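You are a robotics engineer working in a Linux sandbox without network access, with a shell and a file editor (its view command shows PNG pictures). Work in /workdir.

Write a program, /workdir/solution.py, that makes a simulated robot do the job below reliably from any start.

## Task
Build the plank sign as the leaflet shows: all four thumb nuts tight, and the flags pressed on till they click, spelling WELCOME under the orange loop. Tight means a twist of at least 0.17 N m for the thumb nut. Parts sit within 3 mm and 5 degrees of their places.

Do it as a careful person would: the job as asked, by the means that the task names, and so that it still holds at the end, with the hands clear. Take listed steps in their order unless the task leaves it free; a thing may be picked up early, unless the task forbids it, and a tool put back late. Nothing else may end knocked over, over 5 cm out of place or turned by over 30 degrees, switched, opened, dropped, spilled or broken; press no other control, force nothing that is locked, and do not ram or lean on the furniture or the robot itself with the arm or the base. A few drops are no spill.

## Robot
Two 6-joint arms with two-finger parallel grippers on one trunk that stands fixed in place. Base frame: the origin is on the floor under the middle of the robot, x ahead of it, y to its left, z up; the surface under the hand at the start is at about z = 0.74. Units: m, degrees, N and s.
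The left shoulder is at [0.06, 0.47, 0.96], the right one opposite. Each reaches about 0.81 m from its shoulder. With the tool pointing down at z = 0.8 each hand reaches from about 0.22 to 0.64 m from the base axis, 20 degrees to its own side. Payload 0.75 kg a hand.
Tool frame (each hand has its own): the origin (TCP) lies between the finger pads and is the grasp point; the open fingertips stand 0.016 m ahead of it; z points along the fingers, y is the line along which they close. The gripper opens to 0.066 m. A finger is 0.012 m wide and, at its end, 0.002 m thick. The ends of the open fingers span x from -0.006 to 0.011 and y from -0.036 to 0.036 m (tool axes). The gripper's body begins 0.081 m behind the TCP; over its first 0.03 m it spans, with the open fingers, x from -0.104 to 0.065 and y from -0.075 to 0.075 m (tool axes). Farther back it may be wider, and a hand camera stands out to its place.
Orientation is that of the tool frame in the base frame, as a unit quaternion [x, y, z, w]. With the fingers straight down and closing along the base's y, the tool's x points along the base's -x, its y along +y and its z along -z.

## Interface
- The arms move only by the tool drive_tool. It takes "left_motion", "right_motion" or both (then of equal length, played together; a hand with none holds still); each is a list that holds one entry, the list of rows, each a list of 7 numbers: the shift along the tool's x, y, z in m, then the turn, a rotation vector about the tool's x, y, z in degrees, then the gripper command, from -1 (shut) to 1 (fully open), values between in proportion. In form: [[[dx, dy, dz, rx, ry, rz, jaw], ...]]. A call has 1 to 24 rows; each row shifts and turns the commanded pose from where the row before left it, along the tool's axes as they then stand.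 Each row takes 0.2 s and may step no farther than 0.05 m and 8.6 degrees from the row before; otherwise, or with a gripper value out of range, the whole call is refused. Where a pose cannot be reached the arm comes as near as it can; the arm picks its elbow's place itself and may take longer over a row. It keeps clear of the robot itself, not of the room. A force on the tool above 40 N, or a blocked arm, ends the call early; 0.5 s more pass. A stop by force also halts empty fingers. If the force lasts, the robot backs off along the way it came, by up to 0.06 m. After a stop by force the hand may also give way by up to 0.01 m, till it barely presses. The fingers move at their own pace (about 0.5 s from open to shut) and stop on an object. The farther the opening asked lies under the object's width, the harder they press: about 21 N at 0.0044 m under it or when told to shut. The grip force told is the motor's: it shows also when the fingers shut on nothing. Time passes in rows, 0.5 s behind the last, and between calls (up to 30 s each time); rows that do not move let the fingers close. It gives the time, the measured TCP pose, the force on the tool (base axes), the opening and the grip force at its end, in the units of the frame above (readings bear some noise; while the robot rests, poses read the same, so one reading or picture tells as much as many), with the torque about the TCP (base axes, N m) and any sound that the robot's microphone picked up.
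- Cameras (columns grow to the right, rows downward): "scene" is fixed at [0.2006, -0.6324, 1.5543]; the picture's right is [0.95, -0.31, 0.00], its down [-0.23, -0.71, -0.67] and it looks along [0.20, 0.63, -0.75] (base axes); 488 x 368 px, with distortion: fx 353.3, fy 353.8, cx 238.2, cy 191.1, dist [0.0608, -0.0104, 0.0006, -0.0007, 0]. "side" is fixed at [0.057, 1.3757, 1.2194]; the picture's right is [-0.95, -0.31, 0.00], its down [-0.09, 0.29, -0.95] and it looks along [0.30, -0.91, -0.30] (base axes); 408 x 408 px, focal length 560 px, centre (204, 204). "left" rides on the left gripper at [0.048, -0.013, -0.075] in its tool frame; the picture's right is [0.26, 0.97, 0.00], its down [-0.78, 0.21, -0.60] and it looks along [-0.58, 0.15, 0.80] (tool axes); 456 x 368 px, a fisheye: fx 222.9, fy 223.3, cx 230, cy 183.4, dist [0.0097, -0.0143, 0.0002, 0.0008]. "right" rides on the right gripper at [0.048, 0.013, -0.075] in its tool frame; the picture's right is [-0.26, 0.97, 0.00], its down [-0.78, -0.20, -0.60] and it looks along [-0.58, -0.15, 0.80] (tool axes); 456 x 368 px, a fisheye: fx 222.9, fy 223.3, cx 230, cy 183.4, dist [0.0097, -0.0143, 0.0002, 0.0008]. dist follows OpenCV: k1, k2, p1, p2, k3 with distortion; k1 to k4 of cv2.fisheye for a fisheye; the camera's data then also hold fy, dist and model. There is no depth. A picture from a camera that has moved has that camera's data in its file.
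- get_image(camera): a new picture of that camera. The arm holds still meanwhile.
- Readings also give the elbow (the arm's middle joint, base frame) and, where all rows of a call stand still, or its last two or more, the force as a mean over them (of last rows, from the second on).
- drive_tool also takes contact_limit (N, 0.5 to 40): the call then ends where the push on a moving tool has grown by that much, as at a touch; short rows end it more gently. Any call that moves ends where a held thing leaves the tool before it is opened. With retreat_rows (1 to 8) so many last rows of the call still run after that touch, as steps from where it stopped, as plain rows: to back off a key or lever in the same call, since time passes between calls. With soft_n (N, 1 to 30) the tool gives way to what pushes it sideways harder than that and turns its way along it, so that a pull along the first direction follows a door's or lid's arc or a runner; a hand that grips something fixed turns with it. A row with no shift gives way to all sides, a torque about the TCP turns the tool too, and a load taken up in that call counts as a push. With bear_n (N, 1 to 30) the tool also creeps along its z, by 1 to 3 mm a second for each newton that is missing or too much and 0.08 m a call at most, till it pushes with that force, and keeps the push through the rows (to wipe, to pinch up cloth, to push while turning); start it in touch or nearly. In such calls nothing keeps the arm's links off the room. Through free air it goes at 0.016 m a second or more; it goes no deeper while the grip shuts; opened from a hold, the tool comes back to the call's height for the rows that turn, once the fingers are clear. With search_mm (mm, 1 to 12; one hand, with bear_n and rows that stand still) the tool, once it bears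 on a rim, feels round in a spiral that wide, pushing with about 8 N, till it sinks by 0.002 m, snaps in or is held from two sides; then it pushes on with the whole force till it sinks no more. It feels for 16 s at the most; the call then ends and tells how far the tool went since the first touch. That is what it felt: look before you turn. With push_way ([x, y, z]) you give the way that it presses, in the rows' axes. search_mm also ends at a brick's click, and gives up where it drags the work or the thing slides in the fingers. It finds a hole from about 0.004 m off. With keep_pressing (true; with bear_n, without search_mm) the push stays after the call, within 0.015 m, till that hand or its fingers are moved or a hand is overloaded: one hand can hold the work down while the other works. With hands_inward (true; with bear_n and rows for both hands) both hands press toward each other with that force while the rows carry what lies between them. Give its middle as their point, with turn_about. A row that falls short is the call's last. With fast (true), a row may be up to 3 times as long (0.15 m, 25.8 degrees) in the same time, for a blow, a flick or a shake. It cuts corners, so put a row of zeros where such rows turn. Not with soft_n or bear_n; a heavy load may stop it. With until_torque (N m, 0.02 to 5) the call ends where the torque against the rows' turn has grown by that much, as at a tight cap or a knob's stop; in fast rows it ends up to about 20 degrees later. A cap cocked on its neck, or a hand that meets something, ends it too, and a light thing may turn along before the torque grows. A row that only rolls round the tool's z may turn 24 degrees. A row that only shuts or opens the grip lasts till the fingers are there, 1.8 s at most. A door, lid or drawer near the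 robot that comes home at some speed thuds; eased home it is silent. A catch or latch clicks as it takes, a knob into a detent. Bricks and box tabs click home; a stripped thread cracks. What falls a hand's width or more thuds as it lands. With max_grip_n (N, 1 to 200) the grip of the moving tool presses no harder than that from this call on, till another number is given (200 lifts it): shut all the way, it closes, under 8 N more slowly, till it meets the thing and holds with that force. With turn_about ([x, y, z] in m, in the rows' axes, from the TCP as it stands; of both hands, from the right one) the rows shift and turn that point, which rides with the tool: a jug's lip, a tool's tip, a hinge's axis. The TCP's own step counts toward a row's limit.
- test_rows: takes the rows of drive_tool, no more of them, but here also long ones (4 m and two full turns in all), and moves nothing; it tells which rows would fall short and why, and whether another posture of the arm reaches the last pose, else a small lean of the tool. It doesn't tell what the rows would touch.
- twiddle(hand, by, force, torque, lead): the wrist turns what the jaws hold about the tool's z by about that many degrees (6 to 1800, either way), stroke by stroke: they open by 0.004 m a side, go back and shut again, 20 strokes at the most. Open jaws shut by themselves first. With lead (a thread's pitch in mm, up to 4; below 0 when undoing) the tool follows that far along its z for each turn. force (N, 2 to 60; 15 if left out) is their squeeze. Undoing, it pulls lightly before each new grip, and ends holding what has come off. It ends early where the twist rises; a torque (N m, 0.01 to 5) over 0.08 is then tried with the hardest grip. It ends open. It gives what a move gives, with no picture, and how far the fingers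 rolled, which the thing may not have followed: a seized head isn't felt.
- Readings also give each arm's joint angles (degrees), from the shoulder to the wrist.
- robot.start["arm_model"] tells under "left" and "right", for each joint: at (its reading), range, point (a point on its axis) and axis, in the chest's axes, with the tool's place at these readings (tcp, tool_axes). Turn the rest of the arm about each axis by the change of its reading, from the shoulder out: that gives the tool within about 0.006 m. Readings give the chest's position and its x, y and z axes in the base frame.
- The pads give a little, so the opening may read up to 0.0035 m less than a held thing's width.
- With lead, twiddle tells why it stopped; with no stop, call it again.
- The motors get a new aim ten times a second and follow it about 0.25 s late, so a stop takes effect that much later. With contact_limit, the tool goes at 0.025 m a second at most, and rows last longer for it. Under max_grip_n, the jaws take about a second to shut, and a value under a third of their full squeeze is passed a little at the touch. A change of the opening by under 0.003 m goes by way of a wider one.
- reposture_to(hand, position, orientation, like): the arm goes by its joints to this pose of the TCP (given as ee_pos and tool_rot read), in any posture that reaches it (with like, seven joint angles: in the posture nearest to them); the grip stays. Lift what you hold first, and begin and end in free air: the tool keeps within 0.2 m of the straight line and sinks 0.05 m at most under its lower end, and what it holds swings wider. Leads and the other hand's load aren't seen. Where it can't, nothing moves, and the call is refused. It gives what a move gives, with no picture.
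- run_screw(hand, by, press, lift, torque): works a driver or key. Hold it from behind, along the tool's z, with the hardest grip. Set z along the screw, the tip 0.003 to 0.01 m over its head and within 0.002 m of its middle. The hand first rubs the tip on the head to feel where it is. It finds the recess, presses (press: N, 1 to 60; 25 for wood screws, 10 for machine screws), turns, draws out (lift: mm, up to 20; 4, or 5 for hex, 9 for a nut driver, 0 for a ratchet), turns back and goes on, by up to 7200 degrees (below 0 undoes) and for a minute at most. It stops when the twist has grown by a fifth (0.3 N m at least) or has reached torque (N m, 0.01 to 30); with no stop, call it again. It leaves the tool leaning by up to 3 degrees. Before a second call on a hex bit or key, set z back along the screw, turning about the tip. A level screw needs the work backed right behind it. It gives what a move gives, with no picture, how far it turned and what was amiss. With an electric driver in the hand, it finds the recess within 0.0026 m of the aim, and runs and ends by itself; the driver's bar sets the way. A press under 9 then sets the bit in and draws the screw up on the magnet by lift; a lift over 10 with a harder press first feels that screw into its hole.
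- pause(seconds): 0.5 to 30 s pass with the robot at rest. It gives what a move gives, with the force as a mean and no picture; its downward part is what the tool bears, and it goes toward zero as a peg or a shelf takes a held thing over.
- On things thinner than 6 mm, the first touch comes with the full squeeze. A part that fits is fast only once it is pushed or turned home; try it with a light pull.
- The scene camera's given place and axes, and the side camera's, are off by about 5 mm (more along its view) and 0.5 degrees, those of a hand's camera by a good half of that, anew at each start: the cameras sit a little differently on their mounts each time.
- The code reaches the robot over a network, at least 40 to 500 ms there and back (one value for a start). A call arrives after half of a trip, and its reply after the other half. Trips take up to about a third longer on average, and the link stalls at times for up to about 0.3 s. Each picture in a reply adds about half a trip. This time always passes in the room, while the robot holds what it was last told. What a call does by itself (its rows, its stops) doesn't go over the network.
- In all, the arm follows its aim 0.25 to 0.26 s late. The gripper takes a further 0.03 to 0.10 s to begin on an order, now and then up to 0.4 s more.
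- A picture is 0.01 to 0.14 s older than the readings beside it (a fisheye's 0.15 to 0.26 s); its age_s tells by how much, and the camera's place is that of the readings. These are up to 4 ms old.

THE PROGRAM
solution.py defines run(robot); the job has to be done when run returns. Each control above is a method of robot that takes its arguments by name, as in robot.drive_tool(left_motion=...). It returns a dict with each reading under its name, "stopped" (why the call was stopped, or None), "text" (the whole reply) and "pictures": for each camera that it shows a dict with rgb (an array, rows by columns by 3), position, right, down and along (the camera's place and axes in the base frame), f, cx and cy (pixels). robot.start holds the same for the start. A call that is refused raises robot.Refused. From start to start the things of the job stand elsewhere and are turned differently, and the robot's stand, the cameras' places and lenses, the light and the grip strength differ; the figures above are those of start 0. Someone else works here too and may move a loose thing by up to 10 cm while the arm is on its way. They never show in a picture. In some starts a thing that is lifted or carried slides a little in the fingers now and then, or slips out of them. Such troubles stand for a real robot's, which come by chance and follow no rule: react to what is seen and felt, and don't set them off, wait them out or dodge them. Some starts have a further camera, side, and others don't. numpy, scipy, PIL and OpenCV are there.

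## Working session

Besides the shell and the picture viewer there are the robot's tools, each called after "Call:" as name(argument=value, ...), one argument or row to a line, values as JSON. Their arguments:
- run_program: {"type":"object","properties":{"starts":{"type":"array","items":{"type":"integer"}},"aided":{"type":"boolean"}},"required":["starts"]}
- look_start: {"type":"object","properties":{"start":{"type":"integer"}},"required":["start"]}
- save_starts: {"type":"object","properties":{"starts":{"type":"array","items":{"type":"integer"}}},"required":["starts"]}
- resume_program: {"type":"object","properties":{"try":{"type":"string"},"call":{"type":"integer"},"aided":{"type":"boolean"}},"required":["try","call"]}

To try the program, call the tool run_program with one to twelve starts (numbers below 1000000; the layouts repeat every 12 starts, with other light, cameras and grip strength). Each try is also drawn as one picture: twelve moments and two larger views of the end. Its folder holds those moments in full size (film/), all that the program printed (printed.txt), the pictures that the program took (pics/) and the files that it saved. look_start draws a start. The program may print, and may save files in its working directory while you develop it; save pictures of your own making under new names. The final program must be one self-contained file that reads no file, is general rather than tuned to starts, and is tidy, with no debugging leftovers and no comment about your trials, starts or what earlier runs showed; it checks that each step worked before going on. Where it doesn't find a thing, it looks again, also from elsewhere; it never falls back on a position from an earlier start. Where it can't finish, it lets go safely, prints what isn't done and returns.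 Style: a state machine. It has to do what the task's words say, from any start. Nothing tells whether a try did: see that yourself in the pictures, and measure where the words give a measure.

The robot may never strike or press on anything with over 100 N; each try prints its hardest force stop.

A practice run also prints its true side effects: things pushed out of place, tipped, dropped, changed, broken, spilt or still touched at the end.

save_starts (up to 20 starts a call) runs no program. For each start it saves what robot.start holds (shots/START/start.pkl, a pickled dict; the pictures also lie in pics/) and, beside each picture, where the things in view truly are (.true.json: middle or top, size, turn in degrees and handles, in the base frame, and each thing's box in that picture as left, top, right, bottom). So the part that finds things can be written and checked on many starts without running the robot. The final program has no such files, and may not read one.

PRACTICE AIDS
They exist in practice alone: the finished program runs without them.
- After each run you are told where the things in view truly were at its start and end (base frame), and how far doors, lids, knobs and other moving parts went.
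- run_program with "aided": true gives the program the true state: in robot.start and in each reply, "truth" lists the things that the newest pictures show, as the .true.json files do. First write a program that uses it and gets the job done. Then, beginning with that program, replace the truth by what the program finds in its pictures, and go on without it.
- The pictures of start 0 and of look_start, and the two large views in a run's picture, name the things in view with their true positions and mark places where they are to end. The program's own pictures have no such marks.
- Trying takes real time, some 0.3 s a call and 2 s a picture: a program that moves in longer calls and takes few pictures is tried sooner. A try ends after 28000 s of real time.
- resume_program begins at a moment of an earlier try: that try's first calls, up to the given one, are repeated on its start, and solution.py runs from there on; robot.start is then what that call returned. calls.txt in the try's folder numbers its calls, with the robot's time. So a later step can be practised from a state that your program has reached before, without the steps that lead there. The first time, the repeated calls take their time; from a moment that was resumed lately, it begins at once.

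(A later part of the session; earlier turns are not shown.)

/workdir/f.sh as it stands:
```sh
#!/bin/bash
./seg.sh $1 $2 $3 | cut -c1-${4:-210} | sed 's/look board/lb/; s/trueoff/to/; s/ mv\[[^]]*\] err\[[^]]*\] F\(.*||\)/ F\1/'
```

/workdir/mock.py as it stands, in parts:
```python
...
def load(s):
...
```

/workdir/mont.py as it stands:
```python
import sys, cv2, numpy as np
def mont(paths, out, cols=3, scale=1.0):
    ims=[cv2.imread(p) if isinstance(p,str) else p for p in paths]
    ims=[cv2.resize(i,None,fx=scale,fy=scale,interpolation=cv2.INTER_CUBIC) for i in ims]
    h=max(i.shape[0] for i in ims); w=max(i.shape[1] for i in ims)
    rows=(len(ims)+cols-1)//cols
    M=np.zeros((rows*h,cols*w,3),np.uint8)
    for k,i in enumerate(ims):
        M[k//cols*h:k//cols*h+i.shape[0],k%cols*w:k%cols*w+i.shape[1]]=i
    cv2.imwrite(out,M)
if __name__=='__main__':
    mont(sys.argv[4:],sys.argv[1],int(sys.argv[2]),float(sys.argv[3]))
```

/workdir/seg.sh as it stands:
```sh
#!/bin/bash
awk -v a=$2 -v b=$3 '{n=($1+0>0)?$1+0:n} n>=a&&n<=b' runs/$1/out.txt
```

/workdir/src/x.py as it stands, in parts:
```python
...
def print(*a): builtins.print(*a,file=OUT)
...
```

View /tmp/m.png

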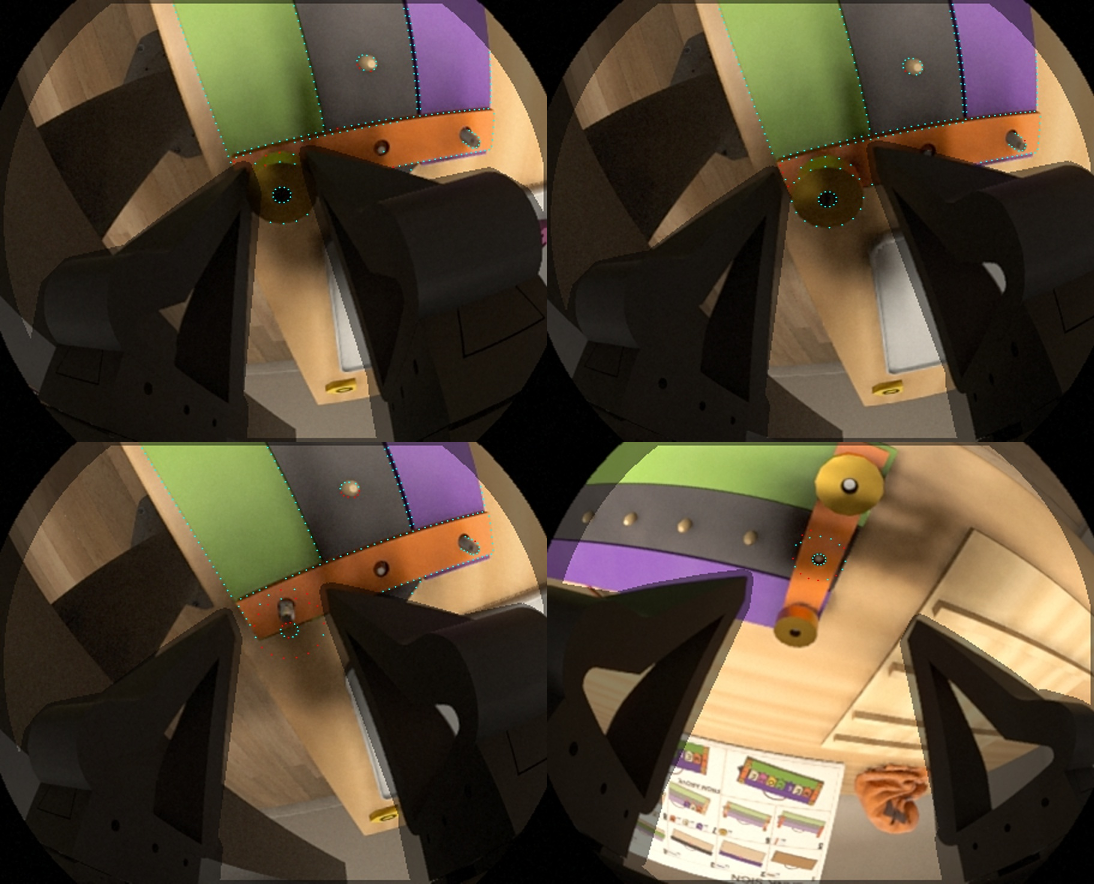

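```bash
cd /workdir && ./f.sh 033_start35 520 625 170 | grep -v "roll -\?[0-9]* lag 0.[01]" | head -40; echo; ./f.sh 033_start41 760 915 170 | head -70
```

```text
  526 lb m0.00/0 F[4.4 3.7 -1.7] || nut m1.00/18 err[-1.4 0.5 -0.8 0.0] to[1.0 -0.5 1.5 0.0] tilt 0
      roll -163 lag -0.01 tq 0.04 w37.2 p[379.2 -160.0 791.0] F[-0.3 -0.1 -0.8]
      shut 22.9 of 25.5 F[-1.0 -0.1 -1.3]
  561 lb m0.00/0 F[-1.7 -1.5 -2.1] || nut m0.33/18 err[-0.6 -0.3 -3.1 0.0] to[1.1 -0.0 0.5 0.0] tilt 0
run_down: the nut is not on its stud
561 t=1018 RECOVER
566 t=1031 SURVEY
    bo m0.86 pu m0.94 bl m0.87 gr m0.98 st m0.89 st m0.98 E m1.00 C m0.98 E m1.00 L m0.99 M m0.96 O m0.97 W m0.96 nu m1.00 nu m0.91 nu m1.00 nu m0.94 cpu 31
607 t=1091 CHOOSE
607 t=1091 RETURN_TO_NUT
  609 look nut m1.00/22 mv[0.8 -0.5 -1.7 -0.0] err[-5.8 0.1 -1.4 0.0] F[-6.3 -7.1 1.7]
  611 look nut m1.00/20 mv[0.5 -0.2 0.6 -0.0] err[-5.3 -0.1 -0.8 0.0] F[1.0 1.5 4.5]
      shut 23.5 of 25.5 F[4.1 3.3 7.6]
  615 lb m0.81/11 mv[1.5 1.0 -2.5 0.0] err[-6.5 2.5 -2.8 0.5] F[-5.3 8.3 2.3]
622 t=1145 START_NUT
622 t=1145 RUN_DOWN
  624 lb m1.00/9 F[0.1 0.1 2.7] || nut m0.90/19 err[-2.2 -0.0 1.0 0.0] to[2.1 0.0 0.5 0.0] tilt 0
      roll -163 lag -0.06 tq 0.03 w37.6 p[374.4 -161.3 787.5] F[-4.7 -4.0 -1.2]
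      shut 23.3 of 25.5 F[3.8 4.2 6.1]

  761 lb m1.00/8 F[5.2 -4.1 -4.0] || nut m0.94/12 err[0.9 -1.2 -1.8 0.0] to[-1.6 0.9 16.5 0.0] tilt 1
      gaps [-0.6 -0.3 14.7] [-0.6 -0.3 14.7] hand [0.2 0.3 -0.2 0.0 0.2 -0.0] w22.3
      wiggle 12 left 1.0 F[2.5 -1.8 9.9]
  774 lb m1.00/8 F[2.5 -1.8 9.9] || nut m1.00/12 err[1.2 -0.4 -1.5 0.0] to[-0.7 -0.5 5.5 0.0] tilt 0
      gaps [0.5 -0.9 4.0] [0.5 -0.9 4.0] hand [-0.1 0.3 -0.2 -0.0 0.3 -0.0] w22.3
774 t=1624 START_NUT
774 t=1624 RUN_DOWN
  776 lb m1.00/8 F[-0.5 -0.3 3.6] || nut m1.00/18 err[1.0 0.2 -0.8 0.0] to[-0.7 -0.5 5.5 0.0] tilt 0
      roll -163 lag 0.00 tq -0.11 w37.2 p[408.4 187.6 791.2] F[-1.4 1.1 -2.3]
      shut 23.2 of 25.5 F[3.4 -3.6 -1.7]
      roll -81 lag 0.05 tq 0.07 w23.2 p[408.7 191.6 791.7] F[0.8 -1.4 0.1]
      roll 0 lag 0.09 tq -0.01 w22.3 p[407.6 189.1 791.8] F[-1.8 0.3 0.7]
      roll 82 lag 0.04 tq 0.07 w22.3 p[405.8 187.5 791.5] F[-0.4 -0.8 0.4]
      roll 163 lag 0.07 tq 0.08 w22.3 p[405.6 189.7 791.1] F[-0.7 0.9 -0.5]
  785 lb m1.00/11 F[-0.8 1.1 -1.5] || nut m1.00/19 err[0.4 -0.4 -0.6 0.0] to[-0.7 0.5 4.5 0.0] tilt 0
      roll -163 lag -0.08 tq -0.03 w37.2 p[405.6 189.8 791.6] F[3.0 -3.4 -0.7]
      shut 23.4 of 25.5 F[3.4 -3.9 -1.5]
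      roll -81 lag 0.05 tq -0.04 w22.4 p[407.1 192.6 791.0] F[-3.1 3.3 0.1]
      roll 0 lag 0.14 tq 0.15 w22.4 p[406.7 189.7 791.3] F[3.2 -4.0 0.2]
      roll 82 lag 0.09 tq 0.06 w22.3 p[405.1 187.9 791.0] F[-2.4 2.0 0.0]
      roll 163 lag 0.08 tq 0.0 w22.3 p[405.3 190.1 790.8] F[1.7 -0.8 0.1]
  794 lb m1.00/11 F[2.0 -1.9 -2.3] || nut m1.00/19 err[0.5 -0.4 -1.1 0.0] to[-0.7 0.5 4.5 0.0] tilt 0
      roll -163 lag -0.02 tq 0.06 w37.2 p[406.4 190.6 792.2] F[1.9 -1.4 -0.7]
      shut 23.5 of 25.5 F[2.1 -2.4 3.4]
      roll -81 lag -0.03 tq -0.03 w22.3 p[408.1 192.3 791.2] F[-2.9 2.1 -3.1]
      roll 0 lag 0.09 tq 0.06 w22.3 p[407.5 190.2 791.2] F[-3.4 2.3 -4.6]
      roll 82 lag 0.08 tq 0.02 w22.3 p[405.9 188.4 790.9] F[-0.7 0.5 -3.9]
      roll 163 lag 0.04 tq 0.1 w22.3 p[405.5 190.5 790.8] F[-0.4 0.8 -3.0]
  806 lb m1.00/11 F[-0.9 0.7 -1.7] || nut m1.00/19 err[0.4 -0.5 -1.1 0.0] to[-0.7 0.5 3.5 0.0] tilt 0
      roll -163 lag -0.07 tq -0.11 w37.2 p[405.2 190.5 790.7] F[-0.2 0.1 -2.0]
      shut 23.5 of 25.5 F[3.6 -2.5 -0.1]
      roll -81 lag 0.05 tq 0.05 w22.3 p[407.0 193.3 790.8] F[-3.4 2.4 -2.5]
      roll 0 lag 0.09 tq 0.11 w22.3 p[405.5 190.8 790.7] F[-4.1 2.0 -1.9]
      roll 82 lag 0.13 tq 0.09 w22.3 p[404.4 188.9 790.4] F[-0.9 -0.6 0.4]
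      roll 163 lag 0.10 tq 0.1 w22.3 p[404.3 191.3 790.5] F[-2.8 2.5 -2.0]
  815 lb m1.00/11 F[-0.9 1.5 -2.6] || nut m1.00/19 err[1.7 1.1 -1.0 0.0] to[-1.9 -1.0 2.5 0.0] tilt 0
      roll -163 lag -0.02 tq 0.04 w37.2 p[402.9 191.0 791.0] F[3.7 -3.6 -2.1]
      shut 23.4 of 25.5 F[0.4 -0.4 5.2]
      roll -81 lag 0.05 tq 0.08 w22.3 p[405.7 193.7 789.9] F[1.2 -0.5 -3.6]
      roll 0 lag 0.05 tq 0.01 w22.3 p[405.0 191.6 789.9] F[0.1 -0.9 -2.5]
      roll 82 lag 0.06 tq 0.12 w22.3 p[404.0 190.0 789.4] F[-0.8 0.1 -1.0]
      roll 163 lag 0.01 tq -0.04 w22.3 p[403.7 191.8 789.7] F[-0.3 0.0 -1.2]
  824 lb m1.00/11 F[0.4 0.9 -0.3] || nut m1.00/19 err[0.4 0.1 -1.1 0.0] to[-0.9 -0.0 1.5 0.0] tilt 0
      roll -163 lag 0.04 tq 0.01 w37.2 p[403.2 192.1 790.0] F[-0.5 0.5 -2.8]
      shut 23.4 of 25.5 F[3.0 -3.2 -2.4]
      roll -150 lag 0.05 tq 0.04 w22.4 p[404.3 193.9 789.7] F[-2.3 2.2 0.6]
      roll -138 lag 0.05 tq 0.04 w22.3 p[404.7 194.4 789.8] F[-3.9 2.7 0.4]
      roll -125 lag 0.02 tq -0.04 w22.3 p[404.7 194.6 789.8] F[-2.7 0.4 0.5]
      roll -113 lag 0.04 tq -0.04 w22.3 p[404.8 194.9 789.7] F[-1.9 2.3 0.3]
      roll -100 lag 0.02 tq -0.02 w22.3 p[404.9 194.9 789.7] F[-3.1 1.5 -0.4]
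      roll -88 lag 0.10 tq 0.06 w22.3 p[404.4 194.9 789.8] F[-1.1 0.4 0.5]
      roll -75 lag 0.03 tq 0.03 w22.3 p[404.0 194.9 789.9] F[-4.2 2.2 0.5]
      roll -63 lag 0.05 tq -0.03 w22.3 p[403.7 194.8 789.9] F[-2.8 1.8 -0.3]
      roll -50 lag 0.04 tq 0.04 w22.3 p[403.5 194.5 789.9] F[3.9 -3.9 0.6]
      roll -38 lag 0.08 tq -0.01 w22.3 p[403.5 194.1 789.7] F[2.0 -2.3 0.7]
      roll -25 lag 0.06 tq 0.06 w22.3 p[403.0 193.5 789.7] F[-1.6 0.8 -0.5]
      roll -13 lag 0.12 tq 0.0 w22.3 p[402.8 193.1 789.7] F[-3.0 3.3 0.9]
      roll 0 lag 0.11 tq 0.06 w22.3 p[402.4 192.9 789.5] F[-3.3 2.5 -0.4]
      roll 13 lag 0.06 tq 0.09 w22.3 p[402.1 192.5 789.6] F[0.6 -0.3 -0.1]
      roll 25 lag 0.07 tq 0.04 w22.3 p[401.6 192.0 789.8] F[1.6 -1.7 0.1]
      roll 38 lag 0.08 tq 0.04 w22.3 p[401.3 191.7 789.8] F[1.9 -1.8 -0.7]
      roll 50 lag 0.10 tq 0.08 w22.3 p[400.9 191.3 789.6] F[-2.7 0.4 -0.3]
      roll 63 lag 0.09 tq 0.09 w22.3 p[400.4 191.2 789.6] F[-2.3 0.7 -0.8]
      roll 75 lag 0.12 tq 0.06 w22.3 p[400.1 191.2 789.7] F[-3.2 2.5 -0.3]
      roll 88 lag 0.07 tq 0.07 w22.3 p[399.7 191.3 789.7] F[-2.4 1.0 0.2]
      roll 100 lag 0.13 tq 0.07 w22.3 p[399.3 191.6 789.7] F[-3.0 2.5 -0.4]
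      roll 113 lag 0.09 tq 0.12 w22.3 p[399.1 192.0 789.6] F[-2.8 2.8 0.3]
      roll 125 lag 0.06 tq 0.08 w22.3 p[398.8 192.4 789.6] F[2.7 -2.2 -0.4]
      roll 138 lag 0.10 tq 0.11 w22.3 p[398.5 193.0 789.5] F[-1.4 1.3 -0.2]
      roll 150 lag 0.02 tq 0.1 w22.3 p[398.5 193.5 789.5] F[2.6 -4.0 -0.3]
```

```bash
cd /workdir && ./f.sh 033_start38 1355 1800 200 | grep -v "  roll" | head -130
```

```text
  1360 lb m0.90/7 F[1.0 2.0 1.2] || nut m1.00/22 err[1.4 -0.7 0.5 0.0] to[-1.3 0.3 -0.5 0.0] tilt 0
done: nut
1360 t=2359 CHOOSE
1360 t=2359 FETCH nut right tilt 24 open 16 cost 5.9 from [607.3 -158.6 753.1] to [524.0 -244.4 757.0] relay
  1363 look nut m1.00/19 mv[1.7 1.6 -2.0 0.0] err[-0.0 1.0 -1.4 0.0] F[-6.3 -2.6 3.1]
  1365 look nut m1.00/17 mv[0.5 0.4 0.2 0.0] err[0.5 1.4 -1.2 0.0] F[-9.4 -5.8 4.2]
      shut 23.5 of 25.5 F[-0.1 0.5 -1.1]
1368 t=2377 RELAY
1379 t=2393 CHOOSE
1379 t=2393 FETCH nut right tilt 0 open 16 cost 0.2 from [524.0 -244.4 757.0] to [354.9 -171.1 778.6] mount
  1381 look nut m0.44/22 mv[5.1 -4.1 -1.4 0.0] err[15.1 -18.5 -0.9 0.0] F[-1.5 -0.5 3.5]
fetch: the nut is not where it was
1381 t=2396 RECOVER
1384 t=2401 SURVEY
    bo m0.79 pu m0.99 bl m0.89 gr m0.98 st m1.00 st m0.99 nu m1.00 nu m0.97 nu m0.97 O m0.94 L m0.98 E m1.00 E m1.00 M m0.99 C m0.98 W m0.94 nu m0.81 cpu 32
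1425 t=2466 CHOOSE
1425 t=2466 FETCH nut right tilt 24 open 16 cost 6.0 from [687.9 -453.9 752.9] to [564.0 -345.5 757.0] relay
  1427 look nut m0.38/19 mv[2.1 -0.6 0.9 0.0]  F[-9.6 -0.3 3.8]
fetch: the nut is not where it was
1427 t=2500 RECOVER
1430 t=2506 SURVEY
survey: not all parts are to be seen
    bo m0.80 pu m0.98 bl m0.87 gr m0.99 st m0.99 st m0.98 nu m1.00 nu m0.97 nu m0.97 O m0.95 C m0.99 L m0.98 W m0.96 M m0.98 E m1.00 E m1.00 cpu 33
1471 t=2570 RECOVER
1474 t=2605 SURVEY
    bo m0.88 pu m0.98 bl m0.89 gr m0.99 st m0.99 st m1.00 nu m1.00 nu m0.98 nu m0.99 O m0.96 C m1.00 M m0.99 L m0.98 E m1.00 W m0.95 E m1.00 nu m0.76 cpu 36
1515 t=2669 CHOOSE
1515 t=2669 FETCH nut right tilt 0 open 16 cost 0.2 from [512.3 -231.1 757.1] to [353.9 -170.5 779.4] mount
  1517 look nut m0.74/21 mv[2.2 1.1 -5.2 0.0] err[0.5 -0.0 -4.6 0.0] F[-7.5 -3.5 2.8]
  1520 look nut m0.71/19 mv[0.7 -0.2 -0.1 -0.0] err[1.1 -0.2 -4.7 0.0] F[0.7 0.6 -5.7]
      shut 22.1 of 25.5 F[-4.6 -3.1 5.3]
1523 t=2710 PRESENT
  1526 lb m0.61/13 mv[-0.5 0.9 -0.1 -0.1] err[-0.2 0.6 -0.8 -0.4] F[-4.9 8.2 1.8]
  1534 lb m0.67/2 F[2.0 0.7 3.6] || nut m0.49/12 err[-0.1 1.1 -3.4 0.0] to[2.9 -1.2 39.5 0.0] tilt 179
      gaps [2.9 -0.1 36.1] [2.9 -0.1 36.1] hand [-0.8 -0.5 0.9 -0.0 0.1 -0.0] w22.1
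1534 t=2732 THREAD
  1536 lb m0.00/0 F[-3.5 -3.1 4.0] || nut m0.55/12 err[0.2 1.9 -2.7 0.0] to[2.1 -3.3 18.5 0.0] tilt 179
      gaps [2.3 -1.4 15.8] [2.3 -1.4 15.8] hand [-0.8 -0.4 0.9 -0.0 0.1 0.0] w22.1
  1539 lb m0.00/0 F[-2.2 -1.4 2.7] || nut m0.44/12 err[0.2 2.1 -2.7 0.0] to[0.9 -1.3 15.5 0.0] tilt 179
      gaps [1.2 0.8 12.8] [1.2 0.8 12.8] hand [-0.9 -0.4 1.1 0.0 0.2 0.0] w22.1
  1544 lb m0.00/0 F[1.5 0.9 4.3] || nut m0.44/12 err[-0.4 1.4 -3.3 0.0] to[1.9 -0.3 18.5 0.0] tilt 179
      gaps [1.5 1.2 15.2] [1.5 1.2 15.2] hand [-0.8 -0.4 0.9 -0.0 0.2 0.0] w22.1
  1553 lb m0.00/0 F[0.7 0.4 1.7] || nut m0.60/12 err[1.4 2.3 -3.8 0.0] to[1.0 -2.3 16.5 0.0] tilt 179
      gaps [2.4 -0.0 12.7] [2.4 -0.0 12.7] hand [-1.0 -0.4 1.2 0.0 0.2 0.0] w22.1
  1558 lb m0.00/0 F[3.1 2.7 1.1] || nut m0.49/12 err[0.7 1.5 -3.4 0.0] to[-0.1 -1.4 18.5 0.0] tilt 179
      gaps [0.7 0.1 15.1] [0.7 0.1 15.1] hand [-0.7 -0.5 1.0 -0.0 0.1 -0.0] w22.1
thread: the nut does not go on
1560 t=2760 RECOVER
1568 t=2778 SURVEY
    bo m0.88 pu m0.99 bl m0.87 gr m0.99 st m0.97 st m0.99 nu m1.00 nu m0.98 nu m1.00 O m0.94 C m0.99 L m0.99 E m1.00 E m0.99 M m0.98 W m0.95 nu m0.78 cpu 35
1609 t=2843 CHOOSE
1609 t=2843 FETCH nut right tilt 0 open 16 cost 0.2 from [513.5 -230.4 757.2] to [354.6 -171.4 779.8] mount
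  1611 look nut m0.72/22 mv[1.7 0.4 -5.1 -0.0] err[0.3 0.1 -4.4 0.0] F[-0.7 0.0 2.9]
  1613 look nut m0.73/20 mv[0.8 -0.2 -0.5 -0.0] err[1.1 -0.1 -4.9 0.0] F[0.7 -0.4 2.9]
      shut 22.1 of 25.5 F[-4.4 -2.8 5.2]
1616 t=2883 PRESENT
  1620 lb m1.00/13 mv[-0.4 1.4 -0.0 -0.1] err[-0.6 0.2 -0.7 -0.3] F[-4.7 7.0 4.3]
  1627 lb m1.00/4 F[-3.4 -3.3 1.8] || nut m0.11/12 err[-3.3 0.8 -3.9 0.0] to[7.9 -0.9 36.5 0.0] tilt 179
      gaps [4.6 -0.1 32.6] [4.6 -0.1 32.6] hand [-0.0 0.0 0.5 0.0 -0.0 0.0] w22.1
present: the nut does not sit in the hand as it should
1627 t=2905 RECOVER
1636 t=2926 SURVEY
    bo m0.86 pu m0.98 bl m0.86 gr m0.99 st m0.98 st m0.99 nu m1.00 nu m0.96 nu m0.99 O m0.95 L m1.00 E m1.00 E m0.99 M m0.99 W m0.98 C m1.00 nu m0.83 cpu 32
1677 t=2990 CHOOSE
1677 t=2990 FETCH nut right tilt 0 open 16 cost 0.6 from [518.2 -232.0 757.1] to [354.6 -171.2 779.8] mount
  1679 look nut m0.73/23 mv[1.7 0.1 -5.2 0.0] err[-0.2 -0.9 -4.6 0.0] F[0.2 0.8 3.4]
  1682 look nut m0.69/20 mv[0.6 -0.0 0.1 -0.0] err[0.4 -0.9 -4.5 0.0] F[0.6 0.2 -4.8]
      shut 22.1 of 25.5 F[-3.5 -1.6 5.5]
1684 t=3031 PRESENT
  1687 lb m0.72/13 mv[-0.2 1.3 -0.1 -0.0] err[-0.4 0.3 -0.7 -0.3] F[-2.9 5.1 1.7]
  1694 lb m0.00/0 F[-0.2 0.9 3.8] || nut m0.55/12 err[-0.4 1.7 -4.5 0.0] to[4.1 -4.1 37.5 0.0] tilt 179
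      gaps [3.8 -2.4 33.0] [3.8 -2.4 33.0] hand [0.7 0.2 0.7 0.0 0.1 0.0] w22.1
1694 t=3051 THREAD
  1696 lb m0.00/0 F[-0.9 0.1 3.1] || nut m0.55/12 err[0.9 1.9 -4.6 0.0] to[1.1 -3.3 21.5 0.0] tilt 179
      gaps [2.0 -1.4 16.9] [2.0 -1.4 16.9] hand [0.7 -0.1 0.5 0.0 0.2 -0.0] w22.1
  1699 lb m0.00/0 F[2.1 1.3 2.7] || nut m0.55/12 err[1.1 1.7 -3.8 0.0] to[-1.0 -1.5 17.5 0.0] tilt 179
      gaps [0.1 0.2 13.7] [0.1 0.2 13.7] hand [0.8 -0.1 0.5 0.0 0.1 -0.0] w22.1
      wiggle 12 left 2.4 F[-1.3 -0.5 5.7]
  1712 lb m0.00/0 F[-1.3 -0.5 5.7] || nut m0.41/12 err[0.0 1.5 -4.1 0.0] to[-2.0 -2.5 9.5 0.0] tilt 179
      gaps [-2.0 -1.1 5.4] [-2.0 -1.1 5.4] hand [0.9 0.2 0.2 0.0 0.2 -0.0] w22.1
thread: the nut does not go on
1714 t=3123 RECOVER
1723 t=3142 SURVEY
    bo m0.72 pu m0.98 bl m0.88 gr m0.98 st m0.99 st m0.99 nu m1.00 nu m0.97 nu m0.97 O m0.95 E m1.00 M m0.99 C m0.99 W m0.96 L m0.97 E m0.99 nu m0.81 cpu 28
1764 t=3206 CHOOSE
1764 t=3206 FETCH nut right tilt 0 open 16 cost 1.0 from [518.3 -233.4 757.2] to [355.4 -172.0 779.7] mount
  1766 look nut m0.76/23 mv[2.2 0.4 -5.3 -0.0] err[0.5 -0.0 -4.7 0.0] F[2.4 1.6 4.6]
  1768 look nut m0.77/17 mv[2.7 -0.4 0.4 -0.0] err[3.2 -0.5 -4.3 0.0] F[-11.1 -4.7 3.7]
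  1770 look nut m0.69/20 mv[-2.4 0.7 -0.3 0.0] err[0.8 0.2 -4.6 0.0] F[-13.2 -6.6 2.8]
      shut 22.1 of 25.5 F[-8.4 -6.1 11.3]
1775 t=3248 PRESENT
  1778 lb m0.83/13 mv[-0.8 0.9 -0.0 -0.1] err[-1.1 0.1 -0.7 -0.3] F[-5.4 8.5 2.9]
  1785 lb m0.00/0 F[-1.9 -1.3 2.9] || nut m0.66/12 err[1.5 2.5 -4.8 0.0] to[-0.8 -4.5 36.5 0.0] tilt 179
      gaps [0.6 -2.0 31.7] [0.6 -2.0 31.7] hand [1.0 -0.0 0.6 0.0 0.0 0.0] w22.1
1785 t=3267 THREAD
  1787 lb m0.00/0 F[0.6 0.7 4.4] || nut m0.44/12 err[1.1 1.7 -4.8 0.0] to[-2.0 -2.5 22.5 0.0] tilt 180
      gaps [-0.8 -0.9 17.7] [-0.8 -0.9 17.7] hand [0.9 -0.1 0.7 -0.0 0.1 -0.0] w22.1
  1790 lb m0.00/0 F[1.8 2.5 -6.7] || nut m0.55/12 err[0.4 2.3 -4.6 0.0] to[-1.0 -2.5 18.5 0.0] tilt 180
      gaps [-0.5 -0.1 13.9] [-0.5 -0.1 13.9] hand [1.1 -0.1 0.4 0.0 0.1 0.0] w22.1
      wiggle 12 left 2.3 F[-1.0 0.1 6.8]
```

```bash
cd /workdir && cat > /tmp/a.py <<'E'
import pickle,sys,numpy as np
np.set_printoptions(precision=1,suppress=True,linewidth=200)
L=pickle.load(open(sys.argv[1],'rb')); side=sys.argv[2]
for l in L:
    r=l['reply']
    if l['kind']=='get_image': print('img',[(t['name'],t['centre'],t['tilt']) for t in r['truth'] if len(sys.argv)>3 and sys.argv[3] in t['name']]); continue
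    rows=l['args'].get(side+'_motion',[[]])[0]
    print(l['kind'],len(rows),np.array(r[side+'_ee_pos'])*1e3,r[side+'_contact_force'],r[side+'_width'],r.get('heard'),r['stopped'], rows[-1][-1] if rows else '')
E
python3 /tmp/a.py runs/033_start38/l1360_fetch.pkl right nut; python3 /tmp/a.py runs/033_start38/l1368_relay.pkl right nut;  python3 /tmp/a.py runs/033_start38/l1379_fetch.pkl right nut; python3 mont.py /tmp/m.png 2 0.6 runs/033_start38/o1365.jpg runs/033_start38/o1381.jpg runs/033_start38/o1520.jpg runs/033_start38/o1539.jpg
```

```text
drive_tool 24 [ 605.1 -164.7  815. ] [-15.5, -7.2, 1.1] 0.066 None None 1.0
drive_tool 4 [ 604.9 -164.7  806.6] [-6.3, -2.6, 3.1] 0.066 None None 1.0
img [('thumb nut', [0.609, -0.158, 0.746], 0), ('thumb nut', [0.376, 0.116, 0.773], 0), ('thumb nut', [0.292, 0.122, 0.773], 0), ('thumb nut', [0.271, -0.163, 0.773], 0)]
drive_tool 6 [ 607.  -162.9  777. ] [-9.4, -5.8, 4.2] 0.0422 None None 0.25757575757575757
img [('thumb nut', [0.609, -0.158, 0.746], 0), ('thumb nut', [0.376, 0.116, 0.773], 0), ('thumb nut', [0.292, 0.122, 0.773], 0), ('thumb nut', [0.271, -0.163, 0.773], 0)]
drive_tool 6 [ 604.6 -162.7  759.2] [-13.6, -5.8, 5.6] 0.0422 None None 0.25757575757575757
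drive_tool 2 [ 608.3 -162.4  762.2] [2.3, 0.6, -6.5] 0.0422 None None 0.25757575757575757
drive_tool 1 [ 609.2 -161.6  764.3] [-0.1, 0.5, -1.1] 0.0235 None None -1.0
drive_tool 18 [ 521.5 -248.4  778.3] [-2.5, -0.2, 8.1] 0.0235 None None -1.0
drive_tool 5 [ 525.1 -247.4  776.5] [-7.0, -2.3, 13.5] 0.0231 None None -1.0
drive_tool 2 [ 525.5 -247.1  776. ] [-0.7, 0.1, 18.9] 0.0224 None None -1.0
drive_tool 2 [ 525.4 -247.2  776.1] [-1.8, 0.0, 13.7] 0.0224 None None -1.0
drive_tool 2 [ 525.4 -247.2  776.1] [-1.0, -0.2, 12.6] 0.0224 None None -1.0
drive_tool 2 [ 525.4 -247.3  776.1] [2.7, 1.9, 13.3] 0.0224 None None -1.0
drive_tool 2 [ 525.3 -247.3  776.1] [6.0, 3.4, 13.6] 0.0224 None None -1.0
drive_tool 2 [ 525.3 -247.4  776.1] [3.1, 2.8, 13.3] 0.0224 None None -1.0
drive_tool 2 [ 525.3 -247.5  776.1] [5.9, 4.4, 13.2] 0.0224 None None -1.0
drive_tool 2 [ 525.2 -247.5  776.1] [5.3, 4.8, 13.1] 0.0224 None None -1.0
drive_tool 1 [ 523.  -247.7  774.1] [-0.5, 1.6, 12.4] 0.0354 None None 0.07272727272727275
drive_tool 12 [ 522.8 -248.5  808. ] [-1.5, -0.5, 3.5] 0.066 None None 1.0
img [('thumb nut', [0.514, -0.23, 0.75], 180), ('thumb nut', [0.376, 0.116, 0.773], 0), ('thumb nut', [0.292, 0.122, 0.773], 0), ('thumb nut', [0.271, -0.163, 0.773], 0)]
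```

View /tmp/m.png

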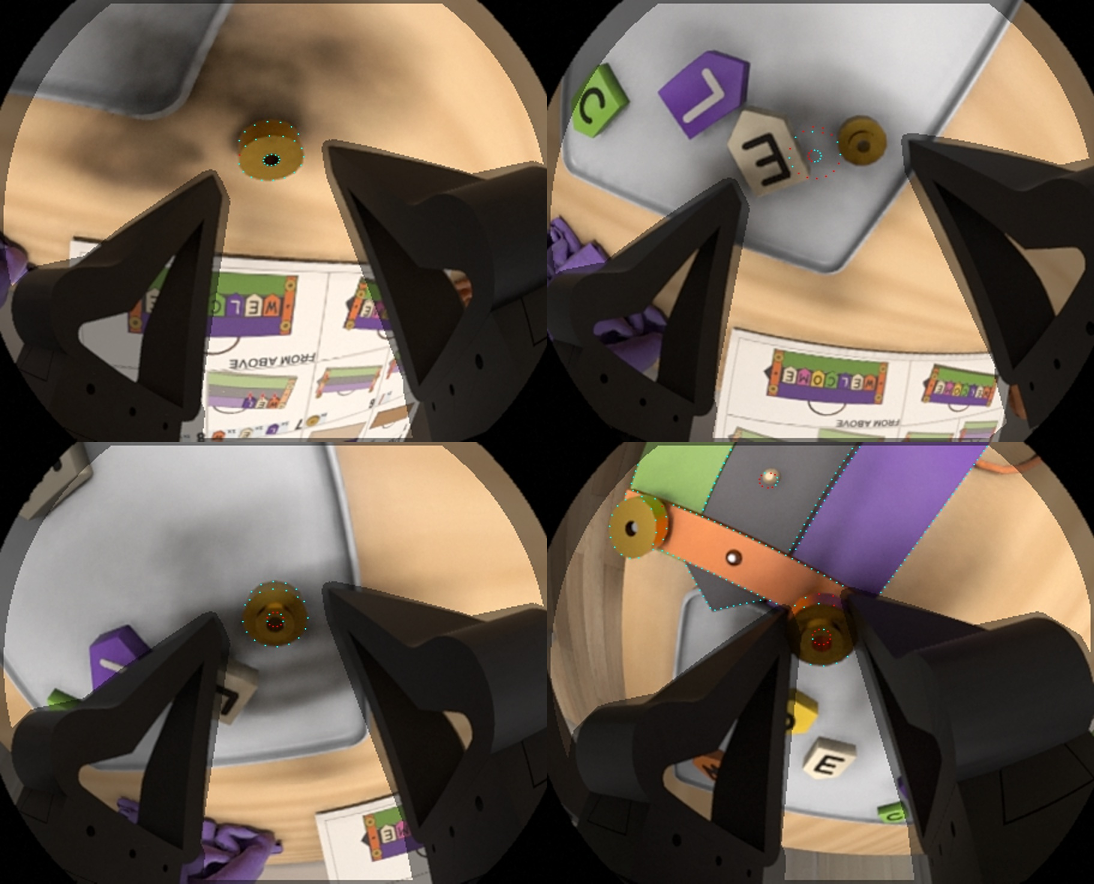

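```bash
cd /workdir && cat src/plan.py src/shapes.py
```

```text
from collections import namedtuple

PAD, HOVER = 3.5 * MM, 0.045
TILTS = (0, 8, -8, 16, -16, 24, -24, 31, -31, 37, 43, 48)
FINGER_POINTS = np.vstack([FINGER_HULLS[0][:4] + share * (FINGER_HULLS[0][[4, 6, 5, 7]] - FINGER_HULLS[0][:4])
                           for share in (-0.015, 0.12, 0.3, 0.6, 1)])
BODY_POINTS = np.array([(x, y, z) for x, z in ((-125, -105), (-104, -81), (65, -81)) for y in (-75, -37, 0, 37, 75)]
                       + [(60, y, -66) for y in (-28, 0, 28)]) * MM
RELAY_COST = 4.0

Grasp = namedtuple('Grasp', 'T width opening depth')
Transfer = namedtuple('Transfer', 'cost arm part grasp place mounts')


def hand_points(width, opening):
    finger = np.vstack([FINGER_POINTS + [0, opening / 2, 0], FINGER_POINTS[:4] + [0, width / 2, 0]])
    return np.vstack([finger, finger * [1, -1, 1], BODY_POINTS])


def fingertips_at(point, yaw, tilt, pad=PAD):
    return down(point, yaw, tilt) @ pose(None, (-pad, 0, -TIP))


class Grasps:
    """The ways to take a shape from above, as poses of the tool in its frame, and what speaks against each."""

    def __init__(self, shape, yaws, depth, mounting_yaws, mounting_tilt, pad=PAD):
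        self.all, taking, mounting = [], [], []
        for yaw in yaws:
            square = 45 * round(yaw / 45)
            closing = flat(0, 0, 0, square)[:2, 1]
            extent, span = shape.outline @ closing, np.ptp(shape.outline @ flat(0, 0, 0, yaw)[:2, 1])
            middle = closing * (extent.max() + extent.min()) / 2
            for room, deep, cost in ((16 * MM, depth, 0), (9 * MM, depth, 1.5), (12 * MM, min(depth, 4 * MM), 6)):
                for tilt in TILTS:
                    T = fingertips_at(lift(middle, 5 * MM * abs(np.sin(tilt * DEG)) - deep), yaw, tilt,
                                      PAD if tilt else pad)
                    self.all.append(Grasp(T, np.ptp(extent), min(span + room, OPENING), deep))
                    taking.append(cost + (tilt / 20) ** 2 + 15 * (yaw != square))
                    fit = yaw in mounting_yaws and abs(tilt) <= mounting_tilt and deep == depth
                    mounting.append((tilt / 10) ** 2 if fit else np.inf)
        self.taking, self.mounting = np.array(taking), np.array(mounting)
        self.T = np.array([grasp.T for grasp in self.all])
        self.points = np.array([apply(grasp.T, hand_points(grasp.width, grasp.opening)) for grasp in self.all])


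AROUND = range(0, 360, 45)
GRASPS = {PLANK: Grasps(PLANK, (0, 180), 5 * MM, (0, 180), 16), ARROW: Grasps(ARROW, (0, 180), 5 * MM, (0, 180), 16),
          STRAP: Grasps(STRAP, (0, 180), 4.3 * MM, (0, 180), 16), NUT: Grasps(NUT, AROUND, 9 * MM, AROUND, 0, 0.5 * MM),
          FLAG: Grasps(FLAG, (0, 90, 180, 270, 68, 112, 248, 292), 8 * MM, (0, 180), 16)}
ALIKE_TURNS = {PLANK: (0, 180), ARROW: (0,), STRAP: (0, 180), NUT: AROUND, FLAG: (0,)}
DROPS = {PLANK: 7.5 * MM, ARROW: 7.5 * MM, STRAP: 3 * MM, NUT: 6 * MM, FLAG: 0}


class Planner:
    """Chooses the hand and the grasp for a part, and where to lay it down on the way if no one grasp will do."""

    def __init__(self, scene, arms):
        self.scene, self.arms, self.failures = scene, arms, []

    def effort(self, arm, part, T, wanted, farthest=REACH + 2 * MM):
        """The cost of each wanted grasp on a part at this pose: infinite where it is out of reach or has no room.

        A pose of the hand at which a step has failed before costs more.
        """
        grasps = GRASPS[part.shape]
        tools = T @ grasps.T
        cost = np.maximum(arm.strain(tools, farthest), arm.strain(raised(tools, HOVER), farthest))
        cost[~np.isfinite(wanted)] = np.inf
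        usable = np.isfinite(cost)
        for failed in (T for other, T in self.failures if other is arm):
            apart = np.abs(tools - failed)
            cost += 4 * ((apart[:, :2, 3].max(1) < 0.02) & (apart[:, :3, :3].max((1, 2)) < 0.1))
        if usable.any():
            room = self.scene.clearance(apply(T, grasps.points[usable]), part).min(1)
            cost[usable] += np.where(room > -2 * MM, (np.maximum(5 * MM - room, 0) / (1.5 * MM)) ** 2, np.inf)
        return cost

    def taking(self, arm, part, T):
        costs = GRASPS[part.shape].taking
        return costs + self.effort(arm, part, stance(T), costs, FARTHEST - 5 * MM)

    def mounting(self, arm, part, seat):
        """For each grasp the cost of mounting the part with it, and the pose that the part then has on the board."""
        grasps, board = GRASPS[part.shape], level(self.scene.board.T)
        seats, costs = [seat @ flat(0, 0, 0, turn) for turn in ALIKE_TURNS[part.shape]], []
        for turned in seats:
            T = raised(board @ turned, DROPS[part.shape])
            cost = grasps.mounting + self.effort(arm, part, T, grasps.mounting)
            to_camera = (T @ grasps.T)[:, :3, 0]
            if part.shape in (PLANK, ARROW):
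                costs.append(np.where(to_camera[:, 1] * arm.outward < 0, cost, np.inf))
            elif part.shape is NUT and (T - board)[1, 3] * arm.outward < 0:
                costs.append(cost + np.inf)
            else:
                costs.append(cost + 0.7 * (1 + to_camera @ unit(T[:3, 3] - board[:3, 3])))
        return np.min(costs, axis=0), [seats[k] for k in np.argmin(costs, axis=0)]

    @staticmethod
    def best(transfers):
        """The cheapest transfer for which the arm has the postures."""
        for transfer in sorted(transfers, key=lambda transfer: transfer.cost):
            cost, arm, part, grasp, place, _ = transfer
            if np.isfinite(cost) and all(arm.posture(raised(T, height) @ grasp.T) is not None
                                         for T in (stance(part.T), place) for height in (0, HOVER)):
                return transfer

    def on_seat(self, part, seat):
        """The hand and the grasp with which to go on with a part that lies on its seat already."""
        options = []
        for arm in self.arms:
            costs, seats = self.mounting(arm, part, seat)
            place = self.scene.board.T @ seats[costs.argmin()]
            options.append(Transfer(costs.min(), arm, part, GRASPS[part.shape].all[costs.argmin()], place, True))
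        return min(options, key=lambda transfer: transfer.cost)

    def to_seat(self, parts, seat):
        """The next transfer that brings one of these parts to its seat."""
        direct, mounting = [], {arm: self.mounting(arm, parts[0], seat) for arm in self.arms}
        if not any(np.isfinite(costs).any() for costs, _ in mounting.values()):
            return None
        for part in parts:
            for arm, (costs, seats) in mounting.items():
                direct += [Transfer(cost, arm, part, grasp, self.scene.board.T @ turned, True) for cost, grasp, turned
                           in zip(costs + self.taking(arm, part, part.T), GRASPS[part.shape].all, seats)]
        direct = self.best(direct)
        if direct and direct.cost < RELAY_COST + 2:
            return direct

        def onward(part, T):
            rest = min((costs + GRASPS[part.shape].taking + self.effort(arm, part, T, costs)).min()
                       for arm, (costs, _) in mounting.items())
            return min(rest, 30 + 30 * np.hypot(T[0, 3] - 0.33, T[1, 3]))

        part = min(parts, key=lambda part: min(self.taking(arm, part, part.T).min() for arm in self.arms))
        return self.best([transfer for transfer in (direct, self.aside(part, onward)) if transfer])

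    def spots(self, part, shunned):
        """Free poses for a part: on the table, in the tray and on the outer planks of the sign."""
        scene, shape = self.scene, part.shape
        places = Grid((scene.front, scene.tray.corners[:, 1].min()), (0.58, scene.rack.T[1, 3]), 0.02).places
        bearing = [other for other in scene.mounted if other.shape is PLANK]
        places = np.vstack([places.reshape(-1, 2)]
                           + [apply(plank.T, lift(np.outer(np.arange(-5, 6), (0.02, 0))))[:, :2] for plank in bearing])
        poses = np.array([flat(*place, z + shape.height, heading(scene.board.T) / DEG + yaw)
                          for place, z in zip(places, scene.floor(places)) for yaw in AROUND])
        outline = np.vstack([shape.outline + share * shape.sides for share in np.arange(0, 1, 0.02 / shape.lengths.max())])
        rim, core = (lift(points) @ poses[:, :3, :3].transpose(0, 2, 1) + poses[:, None, :3, 3]
                     for points in (np.r_[outline, outline * [1, 0]], np.clip(0.8 * shape.outline, -0.016, 0.016)))
        free = (np.ptp(scene.floor(core), axis=1) < 1 * MM) & (core[..., 0].min(1) > scene.front + 8 * MM)
        free &= rim[..., 0].max(1) < BACK - 0.04
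        free &= scene.clearance(rim - UP * (shape.height - 6 * MM), part).min(1) > 7 * MM
        free &= (scene.rack.distance(rim).min(1) > 0.01) & (np.linalg.norm((poses - part.T)[:, :2, 3], axis=1) > 0.01)
        on_plank = np.any([plank.distance(poses[:, :3, 3]) < -0.019 for plank in bearing] + [free & False], axis=0)
        free &= on_plank | (scene.board.distance(rim).min(1) > 0.015)
        for thing in shunned:
            free &= thing.distance(rim).min(1) > 0.035
        return poses[free]

    def aside(self, part, onward=None, shunned=()):
        """A transfer to a free spot; onward gives what the rest of the way costs from a pose."""
        grasps, poses, transfers = GRASPS[part.shape], self.spots(part, shunned), []
        if not len(poses):
            return None
        places = poses[:, :2, 3]
        near_part = np.linalg.norm(places - part.T[:2, 3], axis=1)
        shared = np.max([np.linalg.norm(places - arm.shoulder[:2], axis=1) for arm in self.arms], axis=0)
        handy = np.min([np.linalg.norm(places - arm.shoulder[:2], axis=1) for arm in self.arms], axis=0)
        chosen = np.r_[np.argsort(near_part + 3 * np.abs(handy - handy.clip(0.32, 0.5)))[:100], np.argsort(shared)[:200]]
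        taking = {arm: self.taking(arm, part, part.T) for arm in self.arms}
        for k in np.unique(chosen):
            T, rest = poses[k], None
            for arm, costs in taking.items():
                costs = costs + self.effort(arm, part, T, np.where(costs < costs.min() + 8, 0, np.inf))
                if np.isfinite(costs).any():
                    rest = rest or RELAY_COST + 2 * near_part[k] + (
                        onward(part, T) if onward else min(self.taking(other, part, T).min() for other in self.arms))
                    transfers.append(Transfer(costs.min() + rest, arm, part, grasps.all[costs.argmin()], T, False))
        return self.best(transfers)
TABLE = 0.740
END, ROW, PEG_PITCH = 144 * MM, 42 * MM, 36.5 * MM
HOLE, POST = 3.5 * MM, 3.0 * MM
STUD_HEIGHT, DOWEL_HEIGHT, PEG_HEIGHT = 22 * MM, 13 * MM, 8 * MM


def box(length, width):
    return np.array([[-1, -1], [1, -1], [1, 1], [-1, 1]]) * [length / 2, width / 2] * MM


def ring(radius, count):
    turn = np.arange(count) * 2 * np.pi / count
    return radius * np.c_[np.cos(turn), np.sin(turn)]


class Shape:
    """A convex prism whose top face is z = 0, with holes in it and posts (x, y, height, tip radius) on it."""

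    def __init__(self, outline, height, holes=(), posts=(), hole_radius=HOLE, wall=None):
        self.outline, self.height, self.wall = np.array(outline, float), height, wall or height
        self.holes, self.posts, self.hole_radius = holes, posts, hole_radius
        self.sides = np.roll(self.outline, -1, 0) - self.outline
        self.lengths = np.linalg.norm(self.sides, axis=1)
        self.normals = np.c_[self.sides[:, 1], -self.sides[:, 0]] / self.lengths[:, None]
        self.offsets = (self.normals * self.outline).sum(1)
        self.radius = np.linalg.norm(self.outline, axis=1).max()

    def distance(self, points):
        return (np.asarray(points)[..., :2] @ self.normals.T - self.offsets).max(-1)

    def hides(self, eye, points, margin):
        normals = np.vstack([np.c_[self.normals, np.zeros(len(self.normals))], UP, -UP])
        room = np.r_[self.offsets + margin, -0.7 * MM, self.height] - normals @ eye
        rate = (points - eye) @ normals.T
        t = room / np.where(np.abs(rate) < 1e-12, 1e-12, rate)
        return np.where(rate < 0, t, 0).max(1) < np.where(rate >= 0, t, 1).min(1).clip(max=1)


STUDS = [(x, y) for x in (-END, END) for y in (-ROW, ROW)]
PLANK_HOLES = [(-END, 0), (END, 0)]
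BOARD = Shape(box(310, 120), 14 * MM, posts=[(x, y, STUD_HEIGHT, 2.5 * MM) for x, y in STUDS]
              + [(x, 0, DOWEL_HEIGHT, 2 * MM) for x in (-END, END)])
PLANK = Shape(box(314, 41), 8 * MM, PLANK_HOLES)
ARROW = Shape(np.array([[-157, -20.5], [157, -20.5], [174, 0], [157, 20.5], [-157, 20.5]]) * MM, 8 * MM, PLANK_HOLES,
              [(k * PEG_PITCH, 0, PEG_HEIGHT, 1.5 * MM) for k in range(-3, 4)])
STRAP = Shape(box(120, 20), 5 * MM, [(-ROW, 0), (0, 0), (ROW, 0)])
NUT = Shape(ring(12.75 * MM, 16), 13 * MM, [(0, 0)], hole_radius=3.1 * MM, wall=8 * MM)
FLAG = Shape(np.array([[-16, 20], [-16, -14], [0, -26], [16, -14], [16, 20]]) * MM, 12 * MM)
TRAY = Shape(box(310, 228), 4 * MM)
LOOP = ring(1.0, 24)[:13] * [51 * MM, 39 * MM] + [0, 60 * MM]
HANGER = Shape(LOOP * 1.03, 9 * MM)

SHAPES = {'purple plank': PLANK, 'black plank': ARROW, 'green plank': PLANK, 'strap': STRAP, 'nut': NUT,
          **dict.fromkeys('WELCOM', FLAG)}
LEAFLET = ([(name, flat(0, y, 8 * MM)) for name, y in (('purple plank', ROW), ('black plank', 0), ('green plank', -ROW))]
           + [('strap', flat(x, 0, 13 * MM, 90)) for x in (-END, END)]
           + [('nut', flat(x, y, 26 * MM)) for x, y in STUDS]
           + [(letter, flat((k - 3) * PEG_PITCH, 0, 20 * MM)) for k, letter in enumerate('WELCOME')])
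```

```bash
cd /workdir && cat cases.py | head -40; cat > /tmp/b.py <<'E'
import sys; sys.path.insert(0,'/workdir')
from cases import *
E
grep -h "left the tool" runs/0[23]*/out.txt | grep -v "^   >" | sort | uniq -c; for f in runs/0[23]*/out.txt; do awk -v f=$f '/FETCH/{p=$4} /left the tool/ && !/^   >/{print f,p,$1}' $f; done | cut -c6-; cat nuts.py
```

```text
exec(open('dev.py').read()); exec(open('src/x.py').read()); import io
from builtins import print
class Tape:
    Refused=KeyError; start={}
    def __init__(s,log): s.log=list(log)
    def __getattr__(s,n): return lambda **k: s.log.pop(0)
def case(path):
    blob,pics=pickle.load(open(path,'rb')); u=Get(io.BytesIO(blob)); u.robot=Spy(Tape(pics)); u.robot.truth=pics[-1].get('truth'); return u.load()
def run_case(path):
    b,arm,thing,watcher,extra,*more=case(path); ok=True
    try: _look(b,arm,thing,watcher,extra,*more)
    except Trouble: ok=False
    return b,arm,thing,extra,ok
def error(b,thing,view):
    r=true_of(b.robot.truth,thing); rb=true_of(b.robot.truth,b.scene.board)
    if not r or not rb: return np.full(4,np.nan)
    T,U=inv(b.scene.board.T)@thing.seen_in(view),inv(rb[1])@r[1]; sym={PLANK:2,STRAP:2,NUT:0}.get(thing.shape,1)
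    return np.r_[(T-U)[:3,3]/MM,wrapped((heading(T)-heading(U))*sym)/sym/DEG if sym else 0]
def pick(run,a,b): return [p for p in sorted(glob.glob(f'runs/{run}/k*.pkl')) if a<=int(p[-8:-4])<=b]
      1   > drive_tool  | stopped in row 5 (right hand): the held thing left the tool; the commanded pose is now the measured one
      1 present: stopped in row 10 (left hand): the held thing left the tool; the commanded pose is now the measured one
      2 present: stopped in row 11 (left hand): the held thing left the tool; the commanded pose is now the measured one
      1 present: stopped in row 15 (left hand): the held thing left the tool; the commanded pose is now the measured one
      1 present: stopped in row 16 (left hand): the held thing left the tool; the commanded pose is now the measured one
      1 present: stopped in row 23 (left hand): the held thing left the tool; the commanded pose is now the measured one
      1 present: stopped in row 24 (right hand): the held thing left the tool; the commanded pose is now the measured one
      2 present: stopped in row 8 (left hand): the held thing left the tool; the commanded pose is now the measured one
      1 relay: stopped in row 11 (right hand): the held thing left the tool; the commanded pose is now the measured one
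      1 relay: stopped in row 12 (right hand): the held thing left the tool; the commanded pose is now the measured one
      1 start_nut: stopped in row 5 (right hand): the held thing left the tool; the commanded pose is now the measured one
      1 thread: stopped in row 17 (left hand): the held thing left the tool; the commanded pose is now the measured one
      1 thread: stopped in row 7 (left hand): the held thing left the tool; the commanded pose is now the measured one
020_start17/out.txt  >
022_start5/out.txt purple present:
027_start6/out.txt purple present:
028_start5/out.txt nut start_nut:
029_start6/out.txt green present:
031_start14/out.txt nut relay:
031_start14/out.txt nut relay:
031_start15/out.txt green thread:
031_start15/out.txt green present:
031_start17/out.txt purple present:
031_start22/out.txt nut present:
031_start23/out.txt nut present:
031_start23/out.txt nut present:
033_start34/out.txt purple present:
033_start34/out.txt green thread:
import re,sys
for d in sys.argv[1:]:
    print('==',d); out='';state='';idle=0;first=True
    for l in open(d+'/out.txt'):
        m=re.match(r'(\d+) t=\d+ (\w+)',l)
        if m:
            state=m[2]
            if state=='START_NUT': out+=f'\nNUT {m[1]}'
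            if state=='TIGHTEN': out+=' TIGHTEN'
        if state not in('RUN_DOWN','TIGHTEN'): continue
        m=re.search(r'\|\| nut m(\S+)/.*err\[\S+ \S+ (\S+).*trueoff\[\S+ \S+ (\S+)',l)
        if m: out+=f'\n  m{m[1]} z{m[3]}{float(m[2]):+.1f}'; first=True
        m=re.match(r' +roll (\S+) lag (\S+) tq (\S+) w(\S+) p\[(\S+) (\S+) (\S+)\]',l)
        if m:
            if first: idle=float(m[2]); first=False; out+=f' ({float(m[5]):.0f},{float(m[6]):.0f},{float(m[7]):.0f}):'
            else: out+=f' {round(100*(0.7*(float(m[2])-idle)+.3*float(m[3])))}'; last=m
        elif not l.startswith(' ') and ':' in l: out+=' !!'+l.strip()[:60]
    print(out)
```

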